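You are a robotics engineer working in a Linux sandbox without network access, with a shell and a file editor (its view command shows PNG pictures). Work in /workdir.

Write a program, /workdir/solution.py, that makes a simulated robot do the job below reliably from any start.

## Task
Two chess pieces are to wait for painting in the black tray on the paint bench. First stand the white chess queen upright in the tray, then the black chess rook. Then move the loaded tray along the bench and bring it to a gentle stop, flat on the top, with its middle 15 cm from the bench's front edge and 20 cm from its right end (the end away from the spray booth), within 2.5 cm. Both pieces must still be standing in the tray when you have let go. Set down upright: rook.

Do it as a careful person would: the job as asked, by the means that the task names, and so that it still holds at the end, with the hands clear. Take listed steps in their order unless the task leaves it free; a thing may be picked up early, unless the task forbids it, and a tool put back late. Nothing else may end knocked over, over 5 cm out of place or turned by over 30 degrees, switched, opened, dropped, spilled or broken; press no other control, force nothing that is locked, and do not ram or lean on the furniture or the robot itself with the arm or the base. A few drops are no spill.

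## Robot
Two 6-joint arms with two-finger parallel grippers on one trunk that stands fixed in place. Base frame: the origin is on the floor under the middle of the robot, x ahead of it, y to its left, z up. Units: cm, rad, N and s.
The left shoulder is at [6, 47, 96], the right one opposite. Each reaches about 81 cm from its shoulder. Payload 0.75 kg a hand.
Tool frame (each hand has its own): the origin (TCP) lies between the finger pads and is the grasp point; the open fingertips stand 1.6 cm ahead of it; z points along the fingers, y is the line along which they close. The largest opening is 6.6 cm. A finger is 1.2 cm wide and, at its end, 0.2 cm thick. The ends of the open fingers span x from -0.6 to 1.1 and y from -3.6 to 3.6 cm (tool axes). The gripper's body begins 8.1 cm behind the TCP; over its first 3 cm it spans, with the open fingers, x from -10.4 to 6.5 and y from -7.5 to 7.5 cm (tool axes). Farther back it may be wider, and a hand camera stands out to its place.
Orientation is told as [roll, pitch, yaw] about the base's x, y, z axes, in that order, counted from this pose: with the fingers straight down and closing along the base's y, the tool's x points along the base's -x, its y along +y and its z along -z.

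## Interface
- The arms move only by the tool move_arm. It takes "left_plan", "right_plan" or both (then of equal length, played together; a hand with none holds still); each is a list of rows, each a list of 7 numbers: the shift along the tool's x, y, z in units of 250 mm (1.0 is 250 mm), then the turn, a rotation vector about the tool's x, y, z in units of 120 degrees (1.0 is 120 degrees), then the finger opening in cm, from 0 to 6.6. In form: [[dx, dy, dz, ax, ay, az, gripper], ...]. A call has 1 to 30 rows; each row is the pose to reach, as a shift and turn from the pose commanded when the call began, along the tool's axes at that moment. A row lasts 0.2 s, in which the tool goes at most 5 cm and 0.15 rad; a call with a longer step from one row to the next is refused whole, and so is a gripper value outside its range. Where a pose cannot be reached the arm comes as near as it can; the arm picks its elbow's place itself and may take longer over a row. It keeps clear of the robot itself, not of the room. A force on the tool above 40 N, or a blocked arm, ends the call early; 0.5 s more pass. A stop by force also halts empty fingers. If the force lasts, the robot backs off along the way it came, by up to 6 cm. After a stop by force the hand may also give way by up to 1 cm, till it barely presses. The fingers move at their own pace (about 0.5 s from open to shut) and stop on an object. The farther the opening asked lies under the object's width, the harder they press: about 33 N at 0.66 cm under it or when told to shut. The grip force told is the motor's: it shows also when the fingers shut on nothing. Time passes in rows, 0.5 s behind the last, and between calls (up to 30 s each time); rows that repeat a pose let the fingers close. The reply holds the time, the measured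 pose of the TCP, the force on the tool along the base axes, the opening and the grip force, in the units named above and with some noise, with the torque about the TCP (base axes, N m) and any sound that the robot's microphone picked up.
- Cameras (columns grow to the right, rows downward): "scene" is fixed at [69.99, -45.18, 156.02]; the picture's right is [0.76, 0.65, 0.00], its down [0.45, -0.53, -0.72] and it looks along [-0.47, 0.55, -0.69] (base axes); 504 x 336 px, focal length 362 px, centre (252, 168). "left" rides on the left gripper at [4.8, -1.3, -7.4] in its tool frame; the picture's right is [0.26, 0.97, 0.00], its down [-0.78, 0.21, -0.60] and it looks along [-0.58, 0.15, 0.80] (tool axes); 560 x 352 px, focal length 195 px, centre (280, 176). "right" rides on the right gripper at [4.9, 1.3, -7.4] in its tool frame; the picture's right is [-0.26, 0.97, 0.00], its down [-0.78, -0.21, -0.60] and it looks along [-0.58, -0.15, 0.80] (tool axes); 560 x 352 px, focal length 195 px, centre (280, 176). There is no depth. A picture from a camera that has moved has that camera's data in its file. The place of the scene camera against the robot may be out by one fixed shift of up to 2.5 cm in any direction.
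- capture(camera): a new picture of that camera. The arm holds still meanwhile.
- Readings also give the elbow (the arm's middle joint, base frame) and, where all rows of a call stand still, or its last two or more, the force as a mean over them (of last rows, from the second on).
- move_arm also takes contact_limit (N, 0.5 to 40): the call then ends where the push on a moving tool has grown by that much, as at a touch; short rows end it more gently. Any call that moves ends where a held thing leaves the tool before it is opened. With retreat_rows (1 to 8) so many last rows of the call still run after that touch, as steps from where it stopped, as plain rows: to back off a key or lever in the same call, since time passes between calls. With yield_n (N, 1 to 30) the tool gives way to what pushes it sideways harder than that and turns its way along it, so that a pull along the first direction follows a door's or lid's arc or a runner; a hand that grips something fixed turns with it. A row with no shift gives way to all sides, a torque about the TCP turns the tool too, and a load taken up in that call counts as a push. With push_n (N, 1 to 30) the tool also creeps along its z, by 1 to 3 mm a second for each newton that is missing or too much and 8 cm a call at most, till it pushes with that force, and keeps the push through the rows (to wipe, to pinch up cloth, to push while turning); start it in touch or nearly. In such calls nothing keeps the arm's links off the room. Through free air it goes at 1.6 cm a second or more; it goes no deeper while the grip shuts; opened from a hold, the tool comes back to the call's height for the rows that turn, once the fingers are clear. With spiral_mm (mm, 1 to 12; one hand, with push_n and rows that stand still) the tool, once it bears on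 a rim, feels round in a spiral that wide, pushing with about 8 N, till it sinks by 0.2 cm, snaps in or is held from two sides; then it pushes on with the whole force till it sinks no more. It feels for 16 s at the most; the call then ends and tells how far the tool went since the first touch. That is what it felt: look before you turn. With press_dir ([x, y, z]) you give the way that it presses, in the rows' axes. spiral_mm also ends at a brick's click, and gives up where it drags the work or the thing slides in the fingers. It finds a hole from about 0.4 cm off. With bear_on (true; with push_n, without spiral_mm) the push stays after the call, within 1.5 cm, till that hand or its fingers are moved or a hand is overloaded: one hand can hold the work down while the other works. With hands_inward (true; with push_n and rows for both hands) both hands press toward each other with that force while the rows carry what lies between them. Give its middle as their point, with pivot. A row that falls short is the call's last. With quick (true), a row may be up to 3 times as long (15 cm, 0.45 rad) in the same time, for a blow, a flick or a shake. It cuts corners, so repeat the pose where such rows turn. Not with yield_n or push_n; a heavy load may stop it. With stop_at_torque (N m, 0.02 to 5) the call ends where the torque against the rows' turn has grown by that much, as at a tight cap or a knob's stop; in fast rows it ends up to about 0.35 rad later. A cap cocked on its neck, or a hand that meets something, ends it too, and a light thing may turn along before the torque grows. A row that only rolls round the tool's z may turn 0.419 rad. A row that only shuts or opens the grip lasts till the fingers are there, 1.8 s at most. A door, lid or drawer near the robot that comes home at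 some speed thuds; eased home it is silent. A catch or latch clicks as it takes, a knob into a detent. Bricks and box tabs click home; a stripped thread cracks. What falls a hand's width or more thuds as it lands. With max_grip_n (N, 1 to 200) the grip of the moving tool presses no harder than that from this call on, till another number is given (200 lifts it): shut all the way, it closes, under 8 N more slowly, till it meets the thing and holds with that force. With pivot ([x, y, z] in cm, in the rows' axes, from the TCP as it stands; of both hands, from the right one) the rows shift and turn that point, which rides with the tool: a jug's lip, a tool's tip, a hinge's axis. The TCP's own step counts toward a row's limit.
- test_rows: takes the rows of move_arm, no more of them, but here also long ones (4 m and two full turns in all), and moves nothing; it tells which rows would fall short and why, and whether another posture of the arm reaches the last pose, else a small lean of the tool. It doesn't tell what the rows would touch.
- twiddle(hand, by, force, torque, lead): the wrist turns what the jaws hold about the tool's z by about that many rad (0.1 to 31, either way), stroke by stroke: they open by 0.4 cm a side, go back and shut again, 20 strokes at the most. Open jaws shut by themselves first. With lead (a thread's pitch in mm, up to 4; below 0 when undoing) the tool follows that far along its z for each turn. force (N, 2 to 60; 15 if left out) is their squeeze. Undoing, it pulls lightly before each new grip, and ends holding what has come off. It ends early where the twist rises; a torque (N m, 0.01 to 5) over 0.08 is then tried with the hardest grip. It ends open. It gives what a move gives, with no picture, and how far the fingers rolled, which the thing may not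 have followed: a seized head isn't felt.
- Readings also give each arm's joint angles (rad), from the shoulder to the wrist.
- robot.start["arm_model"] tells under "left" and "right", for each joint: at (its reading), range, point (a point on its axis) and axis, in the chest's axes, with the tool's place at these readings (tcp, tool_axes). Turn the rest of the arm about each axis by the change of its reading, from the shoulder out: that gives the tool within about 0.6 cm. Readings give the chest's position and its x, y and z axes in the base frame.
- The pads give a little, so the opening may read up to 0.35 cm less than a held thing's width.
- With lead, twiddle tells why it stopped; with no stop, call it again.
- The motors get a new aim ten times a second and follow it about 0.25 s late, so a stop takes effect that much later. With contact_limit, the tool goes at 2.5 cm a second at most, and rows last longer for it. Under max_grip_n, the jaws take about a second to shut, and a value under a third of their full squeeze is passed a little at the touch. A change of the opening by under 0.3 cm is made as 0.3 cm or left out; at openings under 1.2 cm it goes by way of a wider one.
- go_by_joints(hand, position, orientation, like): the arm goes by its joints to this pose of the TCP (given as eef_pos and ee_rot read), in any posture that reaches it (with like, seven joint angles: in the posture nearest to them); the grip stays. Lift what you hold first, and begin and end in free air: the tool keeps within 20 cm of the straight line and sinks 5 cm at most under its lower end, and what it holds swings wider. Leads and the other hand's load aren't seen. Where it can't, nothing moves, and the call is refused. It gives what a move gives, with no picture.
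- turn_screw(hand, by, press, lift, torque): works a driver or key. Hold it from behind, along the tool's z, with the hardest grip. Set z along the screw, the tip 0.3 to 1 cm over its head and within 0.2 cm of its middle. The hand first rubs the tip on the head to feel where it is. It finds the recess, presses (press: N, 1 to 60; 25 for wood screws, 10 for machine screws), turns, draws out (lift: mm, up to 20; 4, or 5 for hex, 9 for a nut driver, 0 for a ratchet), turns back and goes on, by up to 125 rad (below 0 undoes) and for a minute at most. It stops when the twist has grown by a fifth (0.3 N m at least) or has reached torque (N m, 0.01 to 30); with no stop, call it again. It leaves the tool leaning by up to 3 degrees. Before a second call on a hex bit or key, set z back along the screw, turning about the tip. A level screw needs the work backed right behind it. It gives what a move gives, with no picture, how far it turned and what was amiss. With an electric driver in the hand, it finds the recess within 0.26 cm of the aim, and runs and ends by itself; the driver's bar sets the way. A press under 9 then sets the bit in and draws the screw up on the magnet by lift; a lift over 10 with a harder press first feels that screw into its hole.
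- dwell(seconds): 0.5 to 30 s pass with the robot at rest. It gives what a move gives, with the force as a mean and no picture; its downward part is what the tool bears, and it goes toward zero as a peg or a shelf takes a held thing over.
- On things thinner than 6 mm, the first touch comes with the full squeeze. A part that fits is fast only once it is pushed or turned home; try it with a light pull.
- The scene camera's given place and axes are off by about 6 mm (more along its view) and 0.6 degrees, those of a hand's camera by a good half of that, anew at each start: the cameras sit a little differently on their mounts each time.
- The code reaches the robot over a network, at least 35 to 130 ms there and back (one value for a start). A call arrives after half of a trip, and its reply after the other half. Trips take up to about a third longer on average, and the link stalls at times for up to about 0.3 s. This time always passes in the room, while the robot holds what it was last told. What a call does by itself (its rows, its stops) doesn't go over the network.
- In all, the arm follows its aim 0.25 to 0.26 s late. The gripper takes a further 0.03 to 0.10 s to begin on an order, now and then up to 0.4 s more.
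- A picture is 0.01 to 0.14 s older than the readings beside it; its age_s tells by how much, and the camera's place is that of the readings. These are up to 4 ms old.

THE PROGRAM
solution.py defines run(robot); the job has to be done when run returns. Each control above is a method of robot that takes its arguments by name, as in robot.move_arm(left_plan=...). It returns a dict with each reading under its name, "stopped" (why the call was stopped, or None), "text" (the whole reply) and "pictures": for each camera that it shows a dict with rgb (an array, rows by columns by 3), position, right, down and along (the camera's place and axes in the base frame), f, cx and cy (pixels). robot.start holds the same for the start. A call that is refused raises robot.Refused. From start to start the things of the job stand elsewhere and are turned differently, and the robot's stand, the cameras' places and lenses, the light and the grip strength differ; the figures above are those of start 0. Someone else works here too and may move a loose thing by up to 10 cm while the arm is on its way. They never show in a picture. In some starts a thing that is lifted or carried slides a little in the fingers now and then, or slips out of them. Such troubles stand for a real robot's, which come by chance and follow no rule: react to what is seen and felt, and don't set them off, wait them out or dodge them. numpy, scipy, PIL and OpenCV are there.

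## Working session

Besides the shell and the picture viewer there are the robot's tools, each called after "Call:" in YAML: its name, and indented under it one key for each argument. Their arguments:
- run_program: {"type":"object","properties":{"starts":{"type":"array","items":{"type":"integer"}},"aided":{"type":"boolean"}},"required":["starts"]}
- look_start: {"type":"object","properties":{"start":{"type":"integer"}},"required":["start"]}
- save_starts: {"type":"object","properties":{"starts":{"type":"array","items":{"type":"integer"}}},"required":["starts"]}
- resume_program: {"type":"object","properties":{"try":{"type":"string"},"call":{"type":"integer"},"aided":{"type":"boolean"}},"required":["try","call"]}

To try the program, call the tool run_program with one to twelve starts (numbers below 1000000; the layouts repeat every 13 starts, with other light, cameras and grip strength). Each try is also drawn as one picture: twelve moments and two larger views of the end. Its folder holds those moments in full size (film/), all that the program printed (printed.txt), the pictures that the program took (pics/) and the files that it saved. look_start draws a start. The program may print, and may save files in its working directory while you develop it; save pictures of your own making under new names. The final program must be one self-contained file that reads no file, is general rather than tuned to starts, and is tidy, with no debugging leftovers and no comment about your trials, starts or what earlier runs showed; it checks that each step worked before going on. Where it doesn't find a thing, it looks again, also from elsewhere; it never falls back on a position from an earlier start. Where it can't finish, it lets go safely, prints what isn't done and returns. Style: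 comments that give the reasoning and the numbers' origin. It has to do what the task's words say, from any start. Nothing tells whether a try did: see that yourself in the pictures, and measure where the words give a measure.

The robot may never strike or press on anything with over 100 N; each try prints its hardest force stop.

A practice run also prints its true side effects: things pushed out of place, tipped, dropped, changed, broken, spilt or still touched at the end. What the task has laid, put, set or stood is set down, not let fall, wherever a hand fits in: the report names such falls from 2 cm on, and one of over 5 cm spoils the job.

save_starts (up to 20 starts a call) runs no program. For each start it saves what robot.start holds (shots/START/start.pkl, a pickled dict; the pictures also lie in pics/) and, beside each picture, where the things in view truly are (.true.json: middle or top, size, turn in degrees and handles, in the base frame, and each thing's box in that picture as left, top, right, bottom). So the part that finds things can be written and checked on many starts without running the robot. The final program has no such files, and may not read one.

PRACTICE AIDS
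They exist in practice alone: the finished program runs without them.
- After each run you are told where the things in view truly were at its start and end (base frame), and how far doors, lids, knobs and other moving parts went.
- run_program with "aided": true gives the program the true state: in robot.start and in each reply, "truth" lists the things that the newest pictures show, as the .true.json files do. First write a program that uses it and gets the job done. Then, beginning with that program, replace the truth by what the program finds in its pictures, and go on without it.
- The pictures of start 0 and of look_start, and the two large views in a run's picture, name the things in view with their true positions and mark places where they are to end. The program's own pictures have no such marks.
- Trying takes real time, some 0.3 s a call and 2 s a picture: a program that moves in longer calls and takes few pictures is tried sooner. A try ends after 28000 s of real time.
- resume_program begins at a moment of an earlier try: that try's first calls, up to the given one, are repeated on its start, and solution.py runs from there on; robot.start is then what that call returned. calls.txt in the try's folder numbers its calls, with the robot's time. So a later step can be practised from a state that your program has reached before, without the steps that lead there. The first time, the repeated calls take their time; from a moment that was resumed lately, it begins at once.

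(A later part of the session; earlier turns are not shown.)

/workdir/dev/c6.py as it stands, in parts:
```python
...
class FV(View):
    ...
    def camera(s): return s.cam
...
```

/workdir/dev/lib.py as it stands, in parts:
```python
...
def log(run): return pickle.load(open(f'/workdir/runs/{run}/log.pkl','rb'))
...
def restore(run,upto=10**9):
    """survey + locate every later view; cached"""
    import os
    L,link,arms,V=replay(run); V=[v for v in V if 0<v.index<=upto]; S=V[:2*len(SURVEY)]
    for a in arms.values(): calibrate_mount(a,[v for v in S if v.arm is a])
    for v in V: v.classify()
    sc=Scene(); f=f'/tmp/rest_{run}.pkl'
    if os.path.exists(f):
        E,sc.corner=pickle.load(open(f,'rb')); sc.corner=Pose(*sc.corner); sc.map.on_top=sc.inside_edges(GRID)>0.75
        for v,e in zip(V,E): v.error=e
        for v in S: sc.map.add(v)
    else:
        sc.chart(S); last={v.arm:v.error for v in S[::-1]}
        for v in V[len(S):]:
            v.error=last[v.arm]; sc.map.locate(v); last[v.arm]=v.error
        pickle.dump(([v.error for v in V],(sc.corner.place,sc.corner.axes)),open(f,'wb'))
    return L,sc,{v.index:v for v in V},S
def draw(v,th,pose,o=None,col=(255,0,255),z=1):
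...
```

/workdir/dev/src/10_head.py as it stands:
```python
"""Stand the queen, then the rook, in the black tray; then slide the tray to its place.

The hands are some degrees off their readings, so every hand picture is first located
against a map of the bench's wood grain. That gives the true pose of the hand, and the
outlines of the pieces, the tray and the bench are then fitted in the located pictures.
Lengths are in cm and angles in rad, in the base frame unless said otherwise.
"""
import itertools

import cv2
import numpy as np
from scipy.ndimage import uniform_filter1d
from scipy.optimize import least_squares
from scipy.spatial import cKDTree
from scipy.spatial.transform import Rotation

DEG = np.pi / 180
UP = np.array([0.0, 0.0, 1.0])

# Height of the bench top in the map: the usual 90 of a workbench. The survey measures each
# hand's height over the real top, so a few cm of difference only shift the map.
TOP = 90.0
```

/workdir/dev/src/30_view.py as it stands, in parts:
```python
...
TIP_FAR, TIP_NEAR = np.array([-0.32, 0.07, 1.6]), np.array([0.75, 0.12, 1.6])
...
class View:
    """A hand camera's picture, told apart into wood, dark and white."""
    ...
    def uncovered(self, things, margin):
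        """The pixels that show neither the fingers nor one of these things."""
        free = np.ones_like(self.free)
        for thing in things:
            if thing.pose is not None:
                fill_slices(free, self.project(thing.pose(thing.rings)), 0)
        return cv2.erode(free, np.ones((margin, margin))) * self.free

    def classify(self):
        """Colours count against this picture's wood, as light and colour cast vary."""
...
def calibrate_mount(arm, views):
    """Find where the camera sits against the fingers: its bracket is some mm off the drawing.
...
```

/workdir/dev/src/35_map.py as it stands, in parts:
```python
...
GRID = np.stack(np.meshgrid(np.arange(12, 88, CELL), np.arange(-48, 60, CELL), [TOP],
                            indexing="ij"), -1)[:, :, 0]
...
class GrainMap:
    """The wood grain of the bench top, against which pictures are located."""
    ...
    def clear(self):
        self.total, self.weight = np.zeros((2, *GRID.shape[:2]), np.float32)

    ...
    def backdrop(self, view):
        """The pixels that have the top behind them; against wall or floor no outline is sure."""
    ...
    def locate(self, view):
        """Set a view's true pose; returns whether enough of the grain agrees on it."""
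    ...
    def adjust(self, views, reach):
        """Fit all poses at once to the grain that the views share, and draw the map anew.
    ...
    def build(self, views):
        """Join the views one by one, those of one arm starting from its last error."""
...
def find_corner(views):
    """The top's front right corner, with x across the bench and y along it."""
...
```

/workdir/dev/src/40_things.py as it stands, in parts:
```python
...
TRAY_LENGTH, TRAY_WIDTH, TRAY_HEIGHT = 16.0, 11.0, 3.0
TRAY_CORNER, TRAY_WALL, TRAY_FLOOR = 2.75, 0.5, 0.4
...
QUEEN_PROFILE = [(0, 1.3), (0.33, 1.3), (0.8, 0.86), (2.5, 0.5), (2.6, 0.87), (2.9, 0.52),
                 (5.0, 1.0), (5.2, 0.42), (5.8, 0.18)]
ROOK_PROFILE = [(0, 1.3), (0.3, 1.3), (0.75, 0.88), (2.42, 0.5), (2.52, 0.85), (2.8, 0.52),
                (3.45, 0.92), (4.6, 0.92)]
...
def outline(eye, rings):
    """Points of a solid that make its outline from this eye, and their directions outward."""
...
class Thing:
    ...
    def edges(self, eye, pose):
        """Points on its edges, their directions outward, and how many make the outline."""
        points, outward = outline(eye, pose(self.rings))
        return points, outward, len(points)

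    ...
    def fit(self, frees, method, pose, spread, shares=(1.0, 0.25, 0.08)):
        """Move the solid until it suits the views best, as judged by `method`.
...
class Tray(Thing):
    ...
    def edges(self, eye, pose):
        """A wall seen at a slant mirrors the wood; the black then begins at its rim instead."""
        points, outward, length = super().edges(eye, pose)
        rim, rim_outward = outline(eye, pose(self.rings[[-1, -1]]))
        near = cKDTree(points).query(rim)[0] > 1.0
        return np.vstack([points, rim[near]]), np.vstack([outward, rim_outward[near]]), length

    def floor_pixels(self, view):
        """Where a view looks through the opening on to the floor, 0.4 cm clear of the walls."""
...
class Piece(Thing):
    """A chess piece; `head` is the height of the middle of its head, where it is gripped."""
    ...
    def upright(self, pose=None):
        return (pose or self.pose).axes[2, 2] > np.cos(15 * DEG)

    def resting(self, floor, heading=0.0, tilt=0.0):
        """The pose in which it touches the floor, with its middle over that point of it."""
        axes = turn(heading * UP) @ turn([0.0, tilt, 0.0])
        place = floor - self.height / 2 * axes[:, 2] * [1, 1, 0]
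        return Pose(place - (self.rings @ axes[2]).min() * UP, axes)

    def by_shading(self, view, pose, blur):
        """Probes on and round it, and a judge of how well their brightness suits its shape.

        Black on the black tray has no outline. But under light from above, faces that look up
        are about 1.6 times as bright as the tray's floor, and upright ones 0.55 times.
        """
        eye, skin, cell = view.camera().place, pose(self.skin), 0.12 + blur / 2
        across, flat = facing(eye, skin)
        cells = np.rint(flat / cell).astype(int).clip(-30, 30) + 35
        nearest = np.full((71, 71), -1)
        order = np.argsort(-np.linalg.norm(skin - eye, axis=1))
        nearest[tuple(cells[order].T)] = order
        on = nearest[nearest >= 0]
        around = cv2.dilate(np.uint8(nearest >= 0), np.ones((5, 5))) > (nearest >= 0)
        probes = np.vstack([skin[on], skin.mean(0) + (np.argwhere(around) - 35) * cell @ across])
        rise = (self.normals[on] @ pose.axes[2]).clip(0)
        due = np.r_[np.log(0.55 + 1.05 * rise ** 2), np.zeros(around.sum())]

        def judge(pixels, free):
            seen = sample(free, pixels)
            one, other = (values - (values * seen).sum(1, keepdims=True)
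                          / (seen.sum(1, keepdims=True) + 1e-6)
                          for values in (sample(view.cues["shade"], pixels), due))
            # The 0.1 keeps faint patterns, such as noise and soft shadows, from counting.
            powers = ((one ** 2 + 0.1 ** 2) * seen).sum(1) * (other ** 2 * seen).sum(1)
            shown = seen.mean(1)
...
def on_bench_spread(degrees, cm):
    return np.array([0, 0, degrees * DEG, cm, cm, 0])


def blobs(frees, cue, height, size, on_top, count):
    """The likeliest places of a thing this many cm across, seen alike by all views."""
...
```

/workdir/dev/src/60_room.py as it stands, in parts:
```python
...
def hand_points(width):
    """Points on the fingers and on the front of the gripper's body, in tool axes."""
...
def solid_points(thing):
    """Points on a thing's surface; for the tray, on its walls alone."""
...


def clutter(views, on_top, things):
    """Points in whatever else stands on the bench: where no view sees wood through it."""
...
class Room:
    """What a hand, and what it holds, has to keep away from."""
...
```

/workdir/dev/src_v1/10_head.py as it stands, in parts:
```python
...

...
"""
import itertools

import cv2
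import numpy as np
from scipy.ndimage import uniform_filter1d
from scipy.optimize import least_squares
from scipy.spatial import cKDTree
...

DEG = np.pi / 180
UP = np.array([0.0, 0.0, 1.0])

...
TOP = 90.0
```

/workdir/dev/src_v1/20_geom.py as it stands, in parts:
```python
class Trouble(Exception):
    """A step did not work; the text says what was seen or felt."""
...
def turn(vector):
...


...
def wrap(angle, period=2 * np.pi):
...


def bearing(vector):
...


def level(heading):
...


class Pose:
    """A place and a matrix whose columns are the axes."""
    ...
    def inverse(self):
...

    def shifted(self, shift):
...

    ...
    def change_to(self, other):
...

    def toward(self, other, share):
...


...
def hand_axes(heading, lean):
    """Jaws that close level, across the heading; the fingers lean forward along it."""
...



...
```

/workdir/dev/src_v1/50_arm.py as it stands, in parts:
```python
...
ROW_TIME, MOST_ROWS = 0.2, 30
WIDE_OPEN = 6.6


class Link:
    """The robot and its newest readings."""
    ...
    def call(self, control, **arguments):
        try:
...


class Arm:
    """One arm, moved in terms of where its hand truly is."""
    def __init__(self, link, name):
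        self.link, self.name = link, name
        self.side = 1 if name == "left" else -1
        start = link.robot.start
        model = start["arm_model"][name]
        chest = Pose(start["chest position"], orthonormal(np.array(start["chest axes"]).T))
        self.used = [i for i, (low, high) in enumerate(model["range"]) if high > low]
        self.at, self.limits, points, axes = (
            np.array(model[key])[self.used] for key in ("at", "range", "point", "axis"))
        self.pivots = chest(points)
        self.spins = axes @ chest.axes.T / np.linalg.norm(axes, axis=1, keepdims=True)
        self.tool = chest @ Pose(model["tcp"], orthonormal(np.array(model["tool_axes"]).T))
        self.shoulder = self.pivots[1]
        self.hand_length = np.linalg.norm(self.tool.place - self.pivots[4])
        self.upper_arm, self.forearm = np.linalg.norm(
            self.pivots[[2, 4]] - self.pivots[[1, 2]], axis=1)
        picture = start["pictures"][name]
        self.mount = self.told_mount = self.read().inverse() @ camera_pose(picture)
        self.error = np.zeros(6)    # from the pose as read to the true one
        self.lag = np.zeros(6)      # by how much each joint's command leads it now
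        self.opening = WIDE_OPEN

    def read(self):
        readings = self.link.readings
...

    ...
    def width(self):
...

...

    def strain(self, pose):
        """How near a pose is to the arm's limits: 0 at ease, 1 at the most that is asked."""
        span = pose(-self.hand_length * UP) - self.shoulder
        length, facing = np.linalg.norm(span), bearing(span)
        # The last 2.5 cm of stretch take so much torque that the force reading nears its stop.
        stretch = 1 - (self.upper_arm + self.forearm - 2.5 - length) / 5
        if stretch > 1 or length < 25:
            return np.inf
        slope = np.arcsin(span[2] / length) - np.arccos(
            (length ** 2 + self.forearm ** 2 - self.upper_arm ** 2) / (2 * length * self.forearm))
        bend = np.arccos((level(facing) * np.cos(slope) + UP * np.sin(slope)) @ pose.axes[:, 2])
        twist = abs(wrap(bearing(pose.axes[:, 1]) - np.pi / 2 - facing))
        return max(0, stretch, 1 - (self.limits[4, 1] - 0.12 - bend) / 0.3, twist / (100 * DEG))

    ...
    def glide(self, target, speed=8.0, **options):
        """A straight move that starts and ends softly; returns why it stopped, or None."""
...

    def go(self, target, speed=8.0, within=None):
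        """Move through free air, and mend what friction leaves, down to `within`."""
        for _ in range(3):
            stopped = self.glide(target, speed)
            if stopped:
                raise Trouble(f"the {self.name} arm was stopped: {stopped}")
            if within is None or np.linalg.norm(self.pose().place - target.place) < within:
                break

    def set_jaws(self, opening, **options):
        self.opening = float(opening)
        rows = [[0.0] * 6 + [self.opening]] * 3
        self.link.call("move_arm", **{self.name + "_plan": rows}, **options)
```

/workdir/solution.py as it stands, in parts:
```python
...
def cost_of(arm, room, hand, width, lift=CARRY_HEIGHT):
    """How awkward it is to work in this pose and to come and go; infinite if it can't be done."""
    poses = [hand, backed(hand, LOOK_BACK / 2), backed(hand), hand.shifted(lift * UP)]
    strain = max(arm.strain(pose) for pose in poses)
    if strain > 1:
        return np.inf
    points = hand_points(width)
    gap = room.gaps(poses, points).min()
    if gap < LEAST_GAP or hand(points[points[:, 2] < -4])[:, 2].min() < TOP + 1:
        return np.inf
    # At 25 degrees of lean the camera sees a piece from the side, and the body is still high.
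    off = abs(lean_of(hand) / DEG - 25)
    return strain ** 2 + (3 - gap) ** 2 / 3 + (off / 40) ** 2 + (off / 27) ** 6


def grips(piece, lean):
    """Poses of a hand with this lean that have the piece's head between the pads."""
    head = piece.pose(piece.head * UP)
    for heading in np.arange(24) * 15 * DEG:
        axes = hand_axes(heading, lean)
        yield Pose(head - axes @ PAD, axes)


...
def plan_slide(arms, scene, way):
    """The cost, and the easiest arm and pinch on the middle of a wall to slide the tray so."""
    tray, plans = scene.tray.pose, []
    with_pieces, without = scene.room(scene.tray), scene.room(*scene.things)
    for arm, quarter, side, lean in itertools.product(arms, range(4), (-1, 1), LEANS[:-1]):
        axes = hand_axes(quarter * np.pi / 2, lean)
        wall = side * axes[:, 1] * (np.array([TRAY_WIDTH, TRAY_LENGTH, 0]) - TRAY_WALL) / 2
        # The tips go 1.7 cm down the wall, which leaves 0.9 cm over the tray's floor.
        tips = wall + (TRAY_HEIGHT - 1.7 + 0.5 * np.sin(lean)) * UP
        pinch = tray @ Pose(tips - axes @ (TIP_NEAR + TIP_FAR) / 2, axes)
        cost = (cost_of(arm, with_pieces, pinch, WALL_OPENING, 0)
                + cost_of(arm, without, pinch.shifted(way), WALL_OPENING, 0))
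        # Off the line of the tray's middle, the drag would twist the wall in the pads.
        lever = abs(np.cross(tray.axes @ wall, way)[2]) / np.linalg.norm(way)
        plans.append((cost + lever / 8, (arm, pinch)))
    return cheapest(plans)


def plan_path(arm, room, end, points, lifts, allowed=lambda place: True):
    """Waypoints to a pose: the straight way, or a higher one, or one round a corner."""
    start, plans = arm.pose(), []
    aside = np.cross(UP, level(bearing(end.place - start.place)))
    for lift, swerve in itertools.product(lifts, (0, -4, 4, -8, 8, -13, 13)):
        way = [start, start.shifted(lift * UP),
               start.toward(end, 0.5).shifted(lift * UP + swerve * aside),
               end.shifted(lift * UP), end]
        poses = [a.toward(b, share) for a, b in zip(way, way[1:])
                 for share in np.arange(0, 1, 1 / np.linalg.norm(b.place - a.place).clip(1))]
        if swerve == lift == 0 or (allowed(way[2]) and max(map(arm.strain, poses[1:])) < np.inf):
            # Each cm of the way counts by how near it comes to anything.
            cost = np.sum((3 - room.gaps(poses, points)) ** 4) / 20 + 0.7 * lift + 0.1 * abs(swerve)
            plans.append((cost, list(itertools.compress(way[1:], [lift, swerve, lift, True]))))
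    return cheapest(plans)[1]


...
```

```bash
cd /workdir/dev; python - <<'E'
s=open('src/40_things.py').read()
s=s.replace('''        Black on the black tray has no outline. But under light from above, faces that look up
        are about 1.6 times as bright as the tray's floor, and upright ones 0.55 times.
''','''        Black on the black tray has no outline. But the light comes from above and the piece is
        glossy: a face is the brighter the more it looks up, mirrors what is above, and is seen
        at a slant. The weights were fitted to pictures, as log brightness over the tray's floor.
''')
s=s.replace('''        rise = (self.normals[on] @ pose.axes[2]).clip(0)
        due = np.r_[np.log(0.55 + 1.05 * rise ** 2), np.zeros(around.sum())]
''','''        normals, back = self.normals[on] @ pose.axes.T, np.cross(*across)
        back *= np.sign(back[2])
        squarely = (normals @ back).clip(0)
        mirrored = 2 * squarely * normals[:, 2] - back[2]
        due = 0.36 * normals[:, 2].clip(0) + 0.44 * mirrored + 0.78 * (1 - squarely) ** 2 - 0.43
        due = np.r_[due, np.zeros(around.sum())]
''')
open('src/40_things.py','w').write(s)
E
cat > src/70_scene.py <<'E'


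# ------------------------------------------------------------------------------- the scene

# A fit in the right place is marked 0.6 to 0.9; one on stains or shadows under 0.3.
GOOD_MARK, POOR_MARK = 0.45, 0.3
# The task says 15 cm from the front edge and 20 from the right end. The lip that the cameras
# see juts 1 cm beyond the bench's nominal front, and 15.5 is near enough to 15 from either.
GOAL = np.array([15.5, 20.0, 0.0])
SLOT = 2.6    # the pieces stand this far from the tray's middle: 2.6 cm apart, 3.6 from the walls
LYING = 95 * DEG    # the tilt of a piece on its side, as its head is the thinner end


class Scene:
    """What is known of the bench and of the things on it."""

    def __init__(self):
        self.map = GrainMap()
        self.tray = Tray()
        self.queen = Piece("queen", "white", QUEEN_PROFILE, 4.5)
        self.rook = Piece("rook", "dark", ROOK_PROFILE, 4.0)
        self.things = [self.tray, self.queen, self.rook]
        self.corner, self.clutter = None, np.zeros((0, 3))

    def chart(self, views):
        self.map = GrainMap()
        self.map.build(views)
        self.map.on_top = self.inside_edges(GRID, find_corner(views)) > 0.75
        self.map.adjust(views, 3)
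        self.corner = find_corner(views)

    def inside_edges(self, points, corner=None):
        """How far points are from the nearer of the front edge and the right end."""
        return (corner or self.corner).inverse()(points)[..., :2].min(-1)

    def inside_tray(self, point):
        """How far a point is inside the tray's walls; below 0 outside them."""
        if self.tray.pose is None:
            return -np.inf
        across, along = np.abs(self.tray.pose.inverse()(point)[:2])
        return min(TRAY_WIDTH / 2 - across, TRAY_LENGTH / 2 - along) - TRAY_WALL

    def floor_under(self, point):
        return np.array([point[0], point[1], TOP + TRAY_FLOOR * (self.inside_tray(point) > 0)])

    def let_rest(self, piece, pose):
        """Expect a piece that is let go in this pose to stand or lie right below."""
        rest = (0.0, 0.0) if piece.upright(pose) else (bearing(pose.axes[:, 2]), LYING)
        piece.pose = piece.resting(self.floor_under(piece.middle(pose)), *rest)

    def stands_in_tray(self, piece):
        """Upright, with about a cm between its foot and the walls."""
        return piece.upright() and self.inside_tray(piece.pose.place) > 2.2

    def tray_miss(self):
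        return (self.corner(GOAL) - self.tray.pose.place) * [1, 1, 0]

    def others(self, *but):
        return [thing for thing in self.things if thing not in but and thing.pose is not None]

    def room(self, *but):
        return Room(self.clutter, self.others(*but))

    def slots(self, piece):
        """Places in the tray that leave the fingers room beside the other piece."""
        other = self.rook if piece is self.queen else self.queen
        shares = [(0, -1), (0, 1), (0.5, -1.4), (-0.5, -1.4), (0.5, 1.4), (-0.5, 1.4)]
        places = self.tray.pose([[SLOT * x, SLOT * y, TRAY_FLOOR] for x, y in shares])
        gaps = cKDTree(other.pose(solid_points(other))).query(places + UP)[0]
        return list(places[gaps > 3.0][:2])

    def free_places(self, piece, badness):
        """Some good places on the bare bench, 4 cm clear of all else and well off its edges."""
        places, best = GRID[::8, ::8].reshape(-1, 3), []
        places = places[self.inside_edges(places) > 9]
        gaps = self.room(piece).tree.query(places + UP, distance_upper_bound=9)[0]
        for place in sorted(places[gaps > 5.3], key=badness):
            if len(best) < 5 and all(np.linalg.norm(place - other) > 5 for other in best):
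                best.append(place)
        return best

    # Fitting

    def usable(self, thing, views):
        """The pixels of each view that can show a thing's outline."""
        hiding = self.others(thing) if thing.cue == "dark" else []
        return {view: view.uncovered(hiding, 5) * view.backdrop for view in views}

    def best_fit(self, thing, views, poses, spread):
        """The best fit from any of these poses: the pose, its mark, and how well it is seen."""
        if thing is self.rook and self.inside_tray(thing.middle(poses[0])) > 0:
            # From farther than 30 cm the rook's shading is lost in the grain of the picture.
            method, frees = thing.by_shading, {
                view: view.uncovered(self.others(thing, self.tray), 5)
                * self.tray.floor_pixels(view) for view in views
                if np.linalg.norm(view.camera().place - self.tray.pose.place) < 30}
        else:
            method, frees = thing.by_outline, self.usable(thing, views)
        rough = sorted((thing.fit(frees, method, pose, spread, (1.0,)) for pose in poses),
                       key=lambda fit: -fit[1] * fit[2])
        return max((thing.fit(frees, method, pose, spread, (0.25, 0.08))
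                    for pose, _, _ in rough[:3]), key=lambda fit: fit[1] * fit[2])

    def refit(self, thing, views, cm):
        round_ = thing is not self.tray and thing.upright()
        return self.best_fit(thing, views, [thing.pose], on_bench_spread(0 if round_ else 5, cm))

    def follow(self, thing, views, cm=0.6):
        """Measure a thing anew near its last place; returns whether it is there."""
        pose, mark, shown = self.refit(thing, views, cm)
        note(f"follow {thing.name} {(pose.place - thing.pose.place)[:2]} {mark:.2f} shown {shown:.2f}")
        if mark > GOOD_MARK:
            thing.pose = pose
        return mark > GOOD_MARK

    def has_moved(self, thing, view):
        """Whether this one view shows plainly that a thing is no longer at its place."""
        pose, mark, shown = self.refit(thing, [view], 0.4)
        note(f"glance {thing.name} {(pose.place - thing.pose.place)[:2]} {mark:.2f} shown {shown:.2f}")
        return shown > 0.5 and (mark < POOR_MARK or mark > GOOD_MARK and np.linalg.norm(
            thing.middle(pose) - thing.middle()) > 1.5)

    def find_tray(self, views):
        places = blobs({view: view.free for view in views}, "dark", 2.0, 12.0, self.map.on_top, 2)
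        poses = [Pose(place, turn(angle * DEG * UP)) for place in places for angle in (-60, 0, 60)]
        pose, mark, shown = self.best_fit(self.tray, views, poses, on_bench_spread(25, 2))
        return Pose(pose.place, turn(wrap(bearing(pose.axes[:, 0]), np.pi) * UP)), mark, shown

    def find_piece(self, piece, views, places):
        """The best fit near these places: standing, else lying, else propped on something."""
        floors, fits = [self.floor_under(place) for place in places], []
        for tilts, spread in (([0.0], on_bench_spread(0, 1.2)), ([LYING], on_bench_spread(20, 1.2)),
                              ([60 * DEG, 125 * DEG], np.r_[0, 12 * DEG, 20 * DEG, 1.2, 1.2, 0.3])):
            poses = [piece.resting(floor, heading * DEG, tilt) for floor in floors
                     for tilt in tilts for heading in (range(0, 360, 45) if tilt else [0])]
            fits.append(self.best_fit(piece, views, poses, spread))
            note(f"  hypothesis {tilts[0] / DEG:.0f} {piece.middle(fits[-1][0])} {fits[-1][1]:.2f} shown {fits[-1][2]:.2f}")
            if fits[-1][1] > 0.65:
                break
        return max(fits, key=lambda fit: fit[1])

    def find(self, thing, views):
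        """Search the whole top; returns whether the thing was found."""
        if thing is self.tray:
            pose, mark, shown = self.find_tray(views)
        else:
            places = blobs(self.usable(thing, views), thing.cue, 1.2, 3.0, self.map.on_top, 4)
            places = [p for p in places if thing is self.queen or self.inside_tray(p) < 0]
            pose, mark, shown = self.find_piece(thing, views, places or [self.corner(GOAL)])
            if mark < GOOD_MARK and thing is self.rook and self.tray.pose is not None:
                places = self.tray.pose([[x, y, 0] for x in (-1.8, 1.8) for y in (-4, 0, 4)])
                pose, mark, shown = self.find_piece(thing, views, places)
        note(f"find {thing.name} {thing.middle(pose)} axis {pose.axes[:, 2]} {mark:.2f} shown {shown:.2f}")
        # One view alone cannot tell a standing piece from a lying one.
        found = mark > GOOD_MARK and shown > 1.2
        if found:
            thing.pose = pose
        return found

    def missing(self, things, views):
        """Measure things anew, near their last places or else anywhere; returns those not seen."""
        return [thing for thing in things
                if not (thing.pose and self.follow(thing, views) or self.find(thing, views))]
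E
cat > src/75_plan.py <<'E'


# -------------------------------------------------------------------------------- planning

PAD = np.array([0.22, 0.0, 0.0])    # the middle of the pads, in tool axes
LOOK_BACK = 7.0       # the hand comes and goes along its fingers, from this far back
LOOK_HEIGHT = 12.0    # fingers this high are well over the tray and the pieces
PIECE_OPENING = 4.6   # 1.3 cm to spare on each side of a head, and slim enough between pieces
WALL_OPENING = 2.6    # 1 cm to spare on each side of the tray's wall
CARRY_HEIGHT = TRAY_HEIGHT + 1.6    # low, but over the rim even if the piece slides a little
LEAST_GAP = 0.6
LEANS = np.array([5, 15, 25, 35, 45, 55, 62, 68]) * DEG
# To stand a lying piece up, the hand has to pitch by 95 degrees. From the outer two of these
# leans, its body keeps 2.5 cm over the bench both before and after.
LYING_LEANS = np.array([-33, -15, 5, 25, 47]) * DEG


def backed(hand, distance=LOOK_BACK):
    return hand.shifted(-distance * hand.axes[:, 2])


def lean_of(hand):
    return np.arctan2(-hand.axes[2, 0], -hand.axes[2, 2])


def cheapest(options):
    """Of pairs of cost and plan, the one that costs least."""
    return min(options, key=lambda option: option[0], default=(np.inf, None))


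def cost_of(arm, room, hand, width, lift=CARRY_HEIGHT):
    """How awkward it is to work in this pose and to come and go; infinite if it can't be done."""
    poses = [hand, backed(hand, LOOK_BACK / 2), backed(hand), hand.shifted(lift * UP)]
    strain = max(arm.strain(pose) for pose in poses)
    if strain > MOST_STRAIN:
        return np.inf
    points = hand_points(width)
    gap = room.gaps(poses, points).min()
    if gap < LEAST_GAP or hand(points[points[:, 2] < -4])[:, 2].min() < TOP + 1:
        return np.inf
    # At 25 degrees of lean the camera sees a piece from the side, and the body is still high.
    off = abs(lean_of(hand) / DEG - 25)
    return strain ** 2 + (3 - gap) ** 2 / 3 + (off / 40) ** 2 + min((off / 27) ** 6, 2)


def grips(piece, lean):
    """Poses of a hand with this lean that have the piece's head between the pads."""
    head, floor = piece.pose(piece.head * UP), piece.pose(piece.rings)[..., 2].min()
    along = bearing(piece.pose.axes[:, 2])
    for heading in np.arange(24) * 15 * DEG if piece.upright() else (along, along + np.pi):
        axes = hand_axes(heading, lean)
        hand = Pose(head - axes @ PAD, axes)
        # The tips stay 0.25 cm over the floor. A flat hand is for reaching far, and gains
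        # 0.8 cm more by gripping with the tips.
        too_deep = (floor + 0.25 - hand([TIP_NEAR, TIP_FAR])[:, 2].min()) / np.cos(lean)
        yield backed(hand, max(too_deep, 0.8 * (lean > 60 * DEG)))


def plan_put(arm, room, piece, hold, places, tilt):
    """The cost, and the hand's pose for setting the held piece down at one of the places."""
    hands = [(0.3 * rank, piece.resting(place, spin * 15 * DEG, tilt) @ hold.inverse())
             for rank, place in enumerate(places) for spin in range(24)]
    return cheapest((extra + cost_of(arm, room, hand, PIECE_OPENING), hand)
                    for extra, hand in hands)


def plan_move(arms, room, piece, places, tilt):
    """The cost, and the easiest arm and grip for bringing a piece to one of the places."""
    plans = []
    for arm, lean in itertools.product(arms, LEANS if piece.upright() else LYING_LEANS):
        cost, pick = cheapest((cost_of(arm, room, hand, PIECE_OPENING), hand)
                              for hand in grips(piece, lean))
        if cost < np.inf:
            cost += plan_put(arm, room, piece, pick.inverse() @ piece.pose, places, tilt)[0]
            plans.append((cost, (arm, pick)))
    return cheapest(plans)


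def plan_slide(arms, scene, way):
    """The cost, and the easiest arm and pinch on the middle of a wall to slide the tray so."""
    tray, plans = scene.tray.pose, []
    with_pieces, without = scene.room(scene.tray), scene.room(*scene.things)
    for arm, quarter, side, lean in itertools.product(arms, range(4), (-1, 1), LEANS[:5]):
        axes = hand_axes(quarter * np.pi / 2, lean)
        wall = side * axes[:, 1] * (np.array([TRAY_WIDTH, TRAY_LENGTH, 0]) - TRAY_WALL) / 2
        # The tips go 1.7 cm down the wall, which leaves 0.9 cm over the tray's floor.
        tips = wall + (TRAY_HEIGHT - 1.7 + 0.5 * np.sin(lean)) * UP
        pinch = tray @ Pose(tips - axes @ (TIP_NEAR + TIP_FAR) / 2, axes)
        cost = (cost_of(arm, with_pieces, pinch, WALL_OPENING, 0)
                + cost_of(arm, without, pinch.shifted(way), WALL_OPENING, 0))
        # Off the line of the tray's middle, the drag would twist the wall in the pads.
        lever = abs(np.cross(tray.axes @ wall, way)[2]) / np.linalg.norm(way)
        plans.append((cost + lever / 8, (arm, pinch)))
    return cheapest(plans)


def plan_lookouts(arms, point):
    """An arm, and poses from which its camera sees a place steeply from three sides."""
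    plans, spot = [], np.r_[point[:2], TOP]
    for arm in arms:
        sides = []
        for heading in bearing(spot - arm.shoulder) + np.array([-50, 0, 50]) * DEG:
            poses = [backed(Pose(spot, hand_axes(heading, lean)), LOOK_HEIGHT / np.cos(lean))
                     for lean in LEANS[1:6]]
            sides.append(cheapest((arm.strain(pose) ** 2 + 2 * lean_of(pose), pose)
                                  for pose in poses if arm.strain(pose) < 0.8))
        cost = sum(min(cost, 5) for cost, _ in sides) + np.linalg.norm(arm.pose().place - spot) / 40
        plans.append((cost, (arm, [pose for _, pose in sides if pose])))
    return cheapest(plans)[1]


def plan_path(arm, room, end, points, lifts, allowed=lambda place: True):
    """Waypoints to a pose: the straight way, or a higher one, or one round a corner."""
    start, plans = arm.pose(), []
    aside = np.cross(UP, level(bearing(end.place - start.place)))
    middle = start.toward(end, 0.5)
    # In a wide turn, the shorter way round may lead through the wrist's stop.
    wide = np.linalg.norm(start.change_to(end)[:3]) > 100 * DEG
    if wide:
        heading = bearing(middle.place - arm.shoulder) + (arm.twist(start) + arm.twist(end)) / 2
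        middle.axes = hand_axes(heading, (lean_of(start) + lean_of(end)) / 2)
    for lift, swerve in itertools.product(lifts, (0, -4, 4, -8, 8, -13, 13)):
        way = [start, start.shifted(lift * UP), middle.shifted(lift * UP + swerve * aside),
               end.shifted(lift * UP), end]
        poses = [a.toward(b, share) for a, b in zip(way, way[1:])
                 for share in np.arange(0, 1, 1 / np.linalg.norm(b.place - a.place).clip(1))]
        if swerve == lift == 0 or (allowed(way[2]) and max(map(arm.strain, poses[1:])) < np.inf):
            # Each cm of the way counts by how much nearer than 2.5 cm it comes to anything.
            near = np.sum((2.5 - room.gaps(poses, points)).clip(0) ** 4) / 10
            plans.append((near + 0.7 * lift + 0.1 * abs(swerve),
                          list(itertools.compress(way[1:], [lift, swerve or wide, lift, True]))))
    return cheapest(plans)[1]
E
cat > src/80_job.py <<'E'


# --------------------------------------------------------------------------------- the job

# Where the left hand takes its first pictures (x, y, height over the top, heading in degrees);
# the right hand mirrors them. They overlap, and the last two look out over the bench's edges.
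SURVEY = [(24, 28, 21, -35), (27, 12, 20, -35), (41, 14, 17, -35), (45, 20, 17, -80)]
PARK = (22, 36, 20, -35)
# Further places to look at for a missing thing, from the top's front right corner.
ELSEWHERE = [(12, 20, 0), (12, 45, 0), (28, 12, 0), (28, 35, 0)]
GRIP_FORCE = 20.0    # N; firm enough to drag the tray, far from harming solid plastic
# What the opening reads on a piece's head (1.8 to 2 cm thick) and on the tray's wall (0.5).
ON_HEAD, ON_WALL = (1.1, 2.4), (0.15, 1.1)
NEAR_ENOUGH = 0.8    # of the task's 2.5 cm, the rest is kept for errors in measuring
MOST_STEPS, MOST_TROUBLES = 16, 7


class Job:
    def __init__(self, robot):
        self.robot, self.link = robot, Link(robot)
        self.arms = [Arm(self.link, name) for name in ("left", "right")]
        self.scene = Scene()

    # Looking

    @staticmethod
    def station(arm, x, y, height, heading):
        return Pose([x, arm.side * y, TOP + height], hand_axes(arm.side * heading * DEG, 10 * DEG))

    def picture(self, arm):
        return View(self.robot.capture(camera=arm.name)["pictures"][arm.name], arm)

    def look(self, arm):
        """A picture, which also tells where the hand truly is."""
        view = self.picture(arm).classify()
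        if self.scene.map.locate(view):
            if view.agree < 25 or np.linalg.norm((view.error - arm.error)[3:]) > 0.5: note(f"look {arm.name} agree {view.agree} d {(view.error - arm.error)[:3] / DEG} {(view.error - arm.error)[3:]}")
            arm.error = view.error
        else: note("look not located")
        view.backdrop = self.scene.map.backdrop(view)
        return view

    def look_from(self, arm, poses):
        views = []
        for pose in poses:
            self.travel(arm, pose)
            if arm.opening < WIDE_OPEN:
                arm.set_jaws(WIDE_OPEN)
            views.append(self.look(arm))
        return views

    def inspect(self, point):
        return self.look_from(*plan_lookouts(self.arms, point))

    def first_views(self, farther):
        """Pictures from the stations, moved so much farther out; the map is made of them."""
        for arm in self.arms:
            hand = arm.pose()
            arm.set_jaws(WIDE_OPEN)
            arm.go(Pose([PARK[0], hand.place[1], TOP + PARK[2]], hand.axes), 15)
            arm.go(self.station(arm, *PARK), 15)
        views = []
        for arm in self.arms:
            own = []
            for x, *rest in SURVEY:
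                arm.go(self.station(arm, x + farther, *rest), 15)
                own.append(self.picture(arm))
            arm.go(self.station(arm, *PARK), 15)
            calibrate_mount(arm, own)
            views += [view.classify() for view in own]
        self.scene.chart(views)
        for view in views[::-1]:
            view.arm.error, view.backdrop = view.error, self.scene.map.backdrop(view)
        note(f"corner {self.scene.corner.place} {bearing(self.scene.corner.axes[:, 0]) / DEG:.1f}")
        return views

    def survey(self, attempt):
        """Find all things, and whatever else stands on the bench, from the stations."""
        scene = self.scene
        if scene.corner is None:
            views = self.first_views(3 * (attempt % 3))
        else:
            views = [view for arm in self.arms for view in self.look_from(
                arm, [self.station(arm, *station) for station in SURVEY])]
        # In the tray, the black rook shows only from near by.
        close = scene.rook.pose and scene.inside_tray(scene.rook.middle()) > 0
        self.take_stock(scene.things, views + (self.inspect(scene.rook.middle()) if close else []))
        scene.clutter = clutter(views, scene.map.on_top, scene.things)

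    def take_stock(self, things, views):
        """Measure things anew in these views; while one is missing, add views from elsewhere."""
        scene = self.scene
        missing = scene.missing(things, views)
        likely = [thing.middle() for thing in dict.fromkeys([*missing, scene.tray]) if thing.pose]
        for place in [*likely, *scene.corner(ELSEWHERE)]:
            if missing:
                views = views + self.inspect(place)
                missing = scene.missing(missing, views)
        if missing:
            raise Trouble(f"the {missing[0].name} is not to be seen")

    def check(self, arm, but=None):
        """A look in which no thing may have moved; someone else works here too."""
        view = self.look(arm)
        for thing in self.scene.others(but):
            if self.scene.has_moved(thing, view):
                raise Trouble(f"the {thing.name} is not where it was")
        return view

    def aim_at(self, piece, arm, cm):
        """Measure a piece right before the hand, where the camera sees it best."""
        view = self.check(arm, but=piece)
        if piece is self.scene.rook and self.scene.inside_tray(piece.middle()) > 0:
            return    # one view of it is less sure there than the several before
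        if not self.scene.follow(piece, [view], cm):
            raise Trouble(f"the {piece.name} is not where it was")

    # Moving

    def travel(self, arm, target):
        """Take the empty hand to a pose, with the other one out of the way."""
        other = self.arms[arm is self.arms[0]]
        for mover, end in ((other, self.station(other, *PARK)), (arm, target)):
            if mover is arm or np.linalg.norm(other.pose().place - end.place) > 5:
                for pose in plan_path(mover, self.scene.room(), end, hand_points(mover.opening),
                                      (0, 2, 4, 7)):
                    mover.go(pose, 12)

    def grip(self, arm, widths, what):
        arm.set_jaws(0, max_grip_n=GRIP_FORCE)
        note(f"grip {arm.width()}")
        if not widths[0] < arm.width() < widths[1]:
            raise Trouble(f"the jaws shut to {arm.width():.1f} cm on {what}")

    def touch_down(self, arm, hand):
        """Lower the hand to where what it holds should touch, and on until it is held up.

        Joint friction hides so light a touch in the force reading, but the soft arm then stays
        short of its aim, and 0.5 cm of that press with only a few N.
        """
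        target = hand.shifted(-0.5 * UP)
        for _ in range(3):
            stopped = arm.glide(target, 1.5, contact_limit=30)
            short = arm.pose().place[2] - target.place[2]
            note(f"touch {arm.pose().place - hand.place} short {short:.2f} F {self.link.readings[arm.name + '_force']} w {arm.width()} {stopped}")
            if stopped or short > 0.25:
                return
            target = target.shifted(-0.4 * UP)

    def release(self, arm):
        """Open the jaws as wide as they came, and draw the hand back and up."""
        arm.set_jaws(arm.opening or arm.last_opening)
        if arm.pose().place[2] < TOP + LOOK_HEIGHT - 4:
            arm.go(backed(arm.pose()), 6)
            self.look(arm)
        rise = TOP + LOOK_HEIGHT - 2 - arm.pose().place[2]
        if rise > 0.5:
            arm.go(arm.pose().shifted(rise * UP), 8)

    def pick_up(self, piece, arm, pick):
        """Grip a piece; returns its pose in the hand."""
        hold = pick.inverse() @ piece.pose
        self.travel(arm, backed(pick))
        arm.set_jaws(PIECE_OPENING)
        self.aim_at(piece, arm, 0.6)
        arm.go(piece.pose @ hold.inverse(), 6, 0.25)
        self.aim_at(piece, arm, 0.3)
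        miss = arm.pose().place - (piece.pose @ hold.inverse()).place
        note(f"at pick {miss} F {self.link.readings[arm.name + '_force']}")
        if np.linalg.norm(miss) > 1.0:
            raise Trouble(f"the hand has missed the {piece.name}")
        hold = arm.pose().inverse() @ piece.pose
        hold.place[1] -= hold(piece.head * UP)[1]    # the jaws draw it to their middle
        self.grip(arm, ON_HEAD, f"the {piece.name}")
        return hold

    def carry(self, piece, arm, hold, put):
        """Take the held piece to above the place where the hand has this pose."""
        scene = self.scene

        def lifted(hand):
            return hand.shifted((TOP + CARRY_HEIGHT - (hand @ hold)(piece.rings)[..., 2].min()) * UP)

        arm.go(lifted(arm.pose()), 5, 0.4)
        points = np.vstack([hand_points(arm.width()), hold(solid_points(piece))])
        for pose in plan_path(arm, scene.room(piece), lifted(put), points, (0, 2.5),
                              lambda hand: scene.inside_edges(hand.place) > 5):
            self.still_held(piece, arm)
            arm.go(pose, 7)
        self.still_held(piece, arm)

    def still_held(self, piece, arm):
        if arm.width() < ON_HEAD[0]:
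            raise Trouble(f"the {piece.name} has slipped out of the fingers")

    def set_down(self, piece, arm, hold, put):
        arm.go(put.shifted(1.3 * UP), 4)
        self.touch_down(arm, put)
        self.scene.let_rest(piece, arm.pose() @ hold)
        self.release(arm)

    def move_piece(self, piece, arm, pick, places, tilt=0.0):
        scene = self.scene
        note(f"plan {piece.name} {arm.name} lean {lean_of(pick) / DEG:.0f} head {bearing(pick.axes[:, 1]) / DEG - 90:.0f} strain {arm.strain(pick):.2f} tilt {tilt:.1f}")
        planned = pick.inverse() @ piece.pose
        put = plan_put(arm, scene.room(piece), piece, planned, places, tilt)[1]
        hold = self.pick_up(piece, arm, pick)
        pick, put = arm.pose(), put @ planned @ hold.inverse()
        note(f"put lean {lean_of(put) / DEG:.0f} head {bearing(put.axes[:, 1]) / DEG - 90:.0f} strain {arm.strain(put):.2f} at {(put @ hold).place}")
        try:
            self.carry(piece, arm, hold, put)
            piece.pose = arm.pose() @ hold
            self.check(arm, but=piece)
        except Trouble:
            scene.let_rest(piece, arm.pose() @ hold)
            if arm.width() > ON_HEAD[0]:    # where it came from, there is room for it
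                self.carry(piece, arm, hold, pick)
                self.set_down(piece, arm, hold, pick)
            raise
        self.set_down(piece, arm, hold, put)
        near = [thing for thing in scene.things if scene.inside_tray(piece.middle()) > 0
                and scene.inside_tray(thing.middle()) > 0] or [piece]
        self.take_stock(near, self.inspect(piece.middle()))

    def bring(self, piece):
        """One move of the piece toward standing in the tray.

        It goes by way of the bare bench if it is lying, or if that makes both moves much easier.
        """
        scene, room = self.scene, self.scene.room(piece)
        spare = scene.free_places(piece, lambda place: max(
            np.linalg.norm(place - arm.shoulder) for arm in self.arms))
        if not piece.upright():
            ways = [(0.0, spare, 0.0), (20.0, spare, LYING)]
        elif spare and np.linalg.norm(spare[0] - piece.pose.place) > 6:
            ways = [(0.0, scene.slots(piece), 0.0), (2.0, spare, 0.0)]
        else:
            ways = [(0.0, scene.slots(piece), 0.0)]
        least, best = np.inf, None
        for extra, places, tilt in ways:
            if extra < least:
                cost, plan = plan_move(self.arms, room, piece, places, tilt)
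                note(f"way {extra} cost {cost:.2f}")
                if cost + extra < least:
                    least, best = cost + extra, (*plan, places, tilt)
        if best is None:
            raise Trouble(f"no hand can get at the {piece.name}")
        self.move_piece(piece, *best)

    def slide_tray(self):
        """Pinch a wall and slide the tray: on the top it stays level and cannot be dropped."""
        scene, tray = self.scene, self.scene.tray
        for share in (1, 0.75, 0.5, 0.25):    # a part of the way, if no one arm reaches it all
            way = scene.tray_miss() * share
            cost, (arm, pinch) = plan_slide(self.arms, scene, way)
            if cost < np.inf:
                break
        else:
            raise Trouble("no hand can get at the tray")
        note(f"slide {arm.name} way {way} cost {cost:.2f} lean {lean_of(pinch) / DEG:.0f} head {bearing(pinch.axes[:, 1]) / DEG - 90:.0f} at {pinch.place - tray.pose.place}")
        self.travel(arm, backed(pinch))
        arm.set_jaws(WALL_OPENING)
        self.check(arm)
        arm.go(pinch, 5, 0.25)
        self.grip(arm, ON_WALL, "the tray's wall")
        note(f"at pinch {arm.pose().place - pinch.place}")
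        # Along the wall it is held where the hand has got to; across, the jaws centre it.
        off = (pinch.inverse() @ arm.pose()).place * [1, 0, 1]
        pinch = Pose(pinch(off), arm.pose().axes)
        points = np.vstack([hand_points(arm.width()), (pinch.inverse() @ tray.pose)(
            solid_points(tray))])
        try:
            for pose in plan_path(arm, scene.room(*scene.things), pinch.shifted(way), points, (0,),
                                  lambda hand: scene.inside_edges(hand(points)).min() > 0):
                arm.go(pose, 4)
            self.look(arm)
            note(f"slid {arm.pose().place - pinch.shifted(way).place} F {self.link.readings[arm.name + '_force']} w {arm.width()}")
            self.touch_down(arm, pinch.shifted(way))
        finally:
            for thing in scene.things:
                thing.pose = thing.pose.shifted((arm.pose().place - pinch.place) * [1, 1, 0])
        self.release(arm)
        self.take_stock(scene.things, self.inspect(tray.middle()))

    # The whole

    def to_do(self):
        """The steps that are still open, in the task's order, each in words and as a call."""
        scene = self.scene
        steps = [(f"stand the {piece.name} in the tray", partial(self.bring, piece))
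                 for piece in (scene.queen, scene.rook)
                 if not (piece.pose and scene.stands_in_tray(piece))]
        if not scene.tray.pose or np.linalg.norm(scene.tray_miss()) > NEAR_ENOUGH:
            steps.append(("move the tray to its place", self.slide_tray))
        return steps

    def free_hands(self):
        """Lower a piece that is still held until it rests, let go, and take the hands clear."""
        for arm in self.arms:
            if arm.opening == 0 and arm.width() > ON_HEAD[0]:
                self.touch_down(arm, arm.pose().shifted((arm.grip_height - arm.pose().place[2]) * UP))
            if arm.opening == 0 or arm.pose().place[2] < TOP + LOOK_HEIGHT - 2:
                self.release(arm)

    def work(self):
        """Step by step, each checked by a look; after any trouble, look at everything anew."""
        troubles, sure = 0, False
        for _ in range(MOST_STEPS):
            try:
                if not sure:
                    self.free_hands()
                    self.survey(troubles)
                    sure = True
                if not self.to_do():
                    break
                self.to_do()[0][1]()
            except Trouble as trouble:
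                note(f"TROUBLE {trouble}")
                troubles, sure = troubles + 1, False
                if troubles == MOST_TROUBLES:
                    break
        return sure

    def finish(self):
        self.free_hands()
        for arm in self.arms:
            self.travel(arm, self.station(arm, *PARK))


def run(robot):
    job = Job(robot)
    sure = job.work()
    job.finish()
    for words, _ in job.to_do():
        print(f"Not done: {words}.")
E
python - <<'E'
s=open('/workdir/dev/src/50_arm.py').read()
s=s.replace('''WIDE_OPEN = 6.6
''','''WIDE_OPEN = 6.6
MOST_STRAIN = 1.2
''')
s=s.replace('''        self.opening = WIDE_OPEN

''','''        self.opening = self.last_opening = WIDE_OPEN
        self.grip_height = None

''')
s=s.replace('''    def strain(self, pose):
        """How near a pose is to the arm's limits: 0 at ease, 1 at the most that is asked."""''','''    def twist(self, pose):
        """How far the hand's heading is turned from the direction in which the arm reaches."""
        span = pose(-self.hand_length * UP) - self.shoulder
        return wrap(bearing(pose.axes[:, 1]) - np.pi / 2 - bearing(span))

    def strain(self, pose):
        """How near a pose is to the arm's limits: 0 at ease, and about 1 close to them."""''')
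s=s.replace("if stretch > 1 or length < 25:","if stretch > MOST_STRAIN or length < 25:")
s=s.replace('''        twist = abs(wrap(bearing(pose.axes[:, 1]) - np.pi / 2 - facing))
        return max(0, stretch, 1 - (self.limits[4, 1] - 0.12 - bend) / 0.3, twist / (100 * DEG))''','''        return max(0, stretch, 1 - (self.limits[4, 1] - 0.15 - bend) / 0.3,
                   abs(self.twist(pose)) / (95 * DEG))''')
s=s.replace('''        for _ in range(3):
            stopped = self.glide(target, speed)
            if stopped:
                raise Trouble(f"the {self.name} arm was stopped: {stopped}")
            if within is None or np.linalg.norm(self.pose().place - target.place) < within:
                break
''','''        for tries_left in range(3, -1, -1):
            stopped = self.glide(target, speed)
            # Near full stretch, the joints' friction alone can read as 40 N and stop the arm.
            if stopped and not (tries_left and "force" in stopped and self.strain(self.pose()) > 0.7):
                raise Trouble(f"the {self.name} arm was stopped: {stopped}")
            if not stopped and np.linalg.norm(self.pose().place - target.place) < within:
                break
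''').replace("within=None","within=np.inf")
s=s.replace('''        self.opening = float(opening)
''','''        if opening == 0:
            self.last_opening, self.grip_height = self.opening, self.pose().place[2]
        self.opening = float(opening)
''')
open('/workdir/dev/src/50_arm.py','w').write(s)
s=open('/workdir/dev/src/10_head.py').read()
s=s.replace("import itertools\n","import itertools\nfrom functools import partial\n").replace("from scipy.ndimage import uniform_filter1d\n","")
open('/workdir/dev/src/10_head.py','w').write(s)
s=open('/workdir/dev/lib.py').read()
s=s.replace("    return L,sc,{v.index","    for v in V: v.backdrop=sc.map.backdrop(v)\n    return L,sc,{v.index")
open('/workdir/dev/lib.py','w').write(s)
E
cat > c9.py <<'E'
from lib import *
note=lambda s:None
res=[]
for d in sorted(glob.glob('/workdir/runs/011*'))[::int(sys.argv[1])]:
    run=d.split('/')[-1]
    L,sc,V,S=restore(run); t0=time.time()
    m=sc.missing(sc.things,S); T={}
    for v in S: T.update(v.truth)
    nm={'tray':'resin vat','queen':'printed queen','rook':'printed rook'}
    off=np.mean([(t.middle()-T[nm[t.name]]['centre'])*[1,1,0] for t in sc.things],0)
    print(run,len(m),off,f'{time.time()-t0:.1f}s')
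    for i,v in V.items():
        if v in S: continue
        T.update(v.truth)
        for t in sc.things:
            c=T[nm[t.name]]; t.pose=Pose(np.array(c['centre'])+off-t.height/2*UP,turn((c['yaw']-90)*DEG*UP) if t is sc.tray else np.eye(3))
        for t in sc.things:
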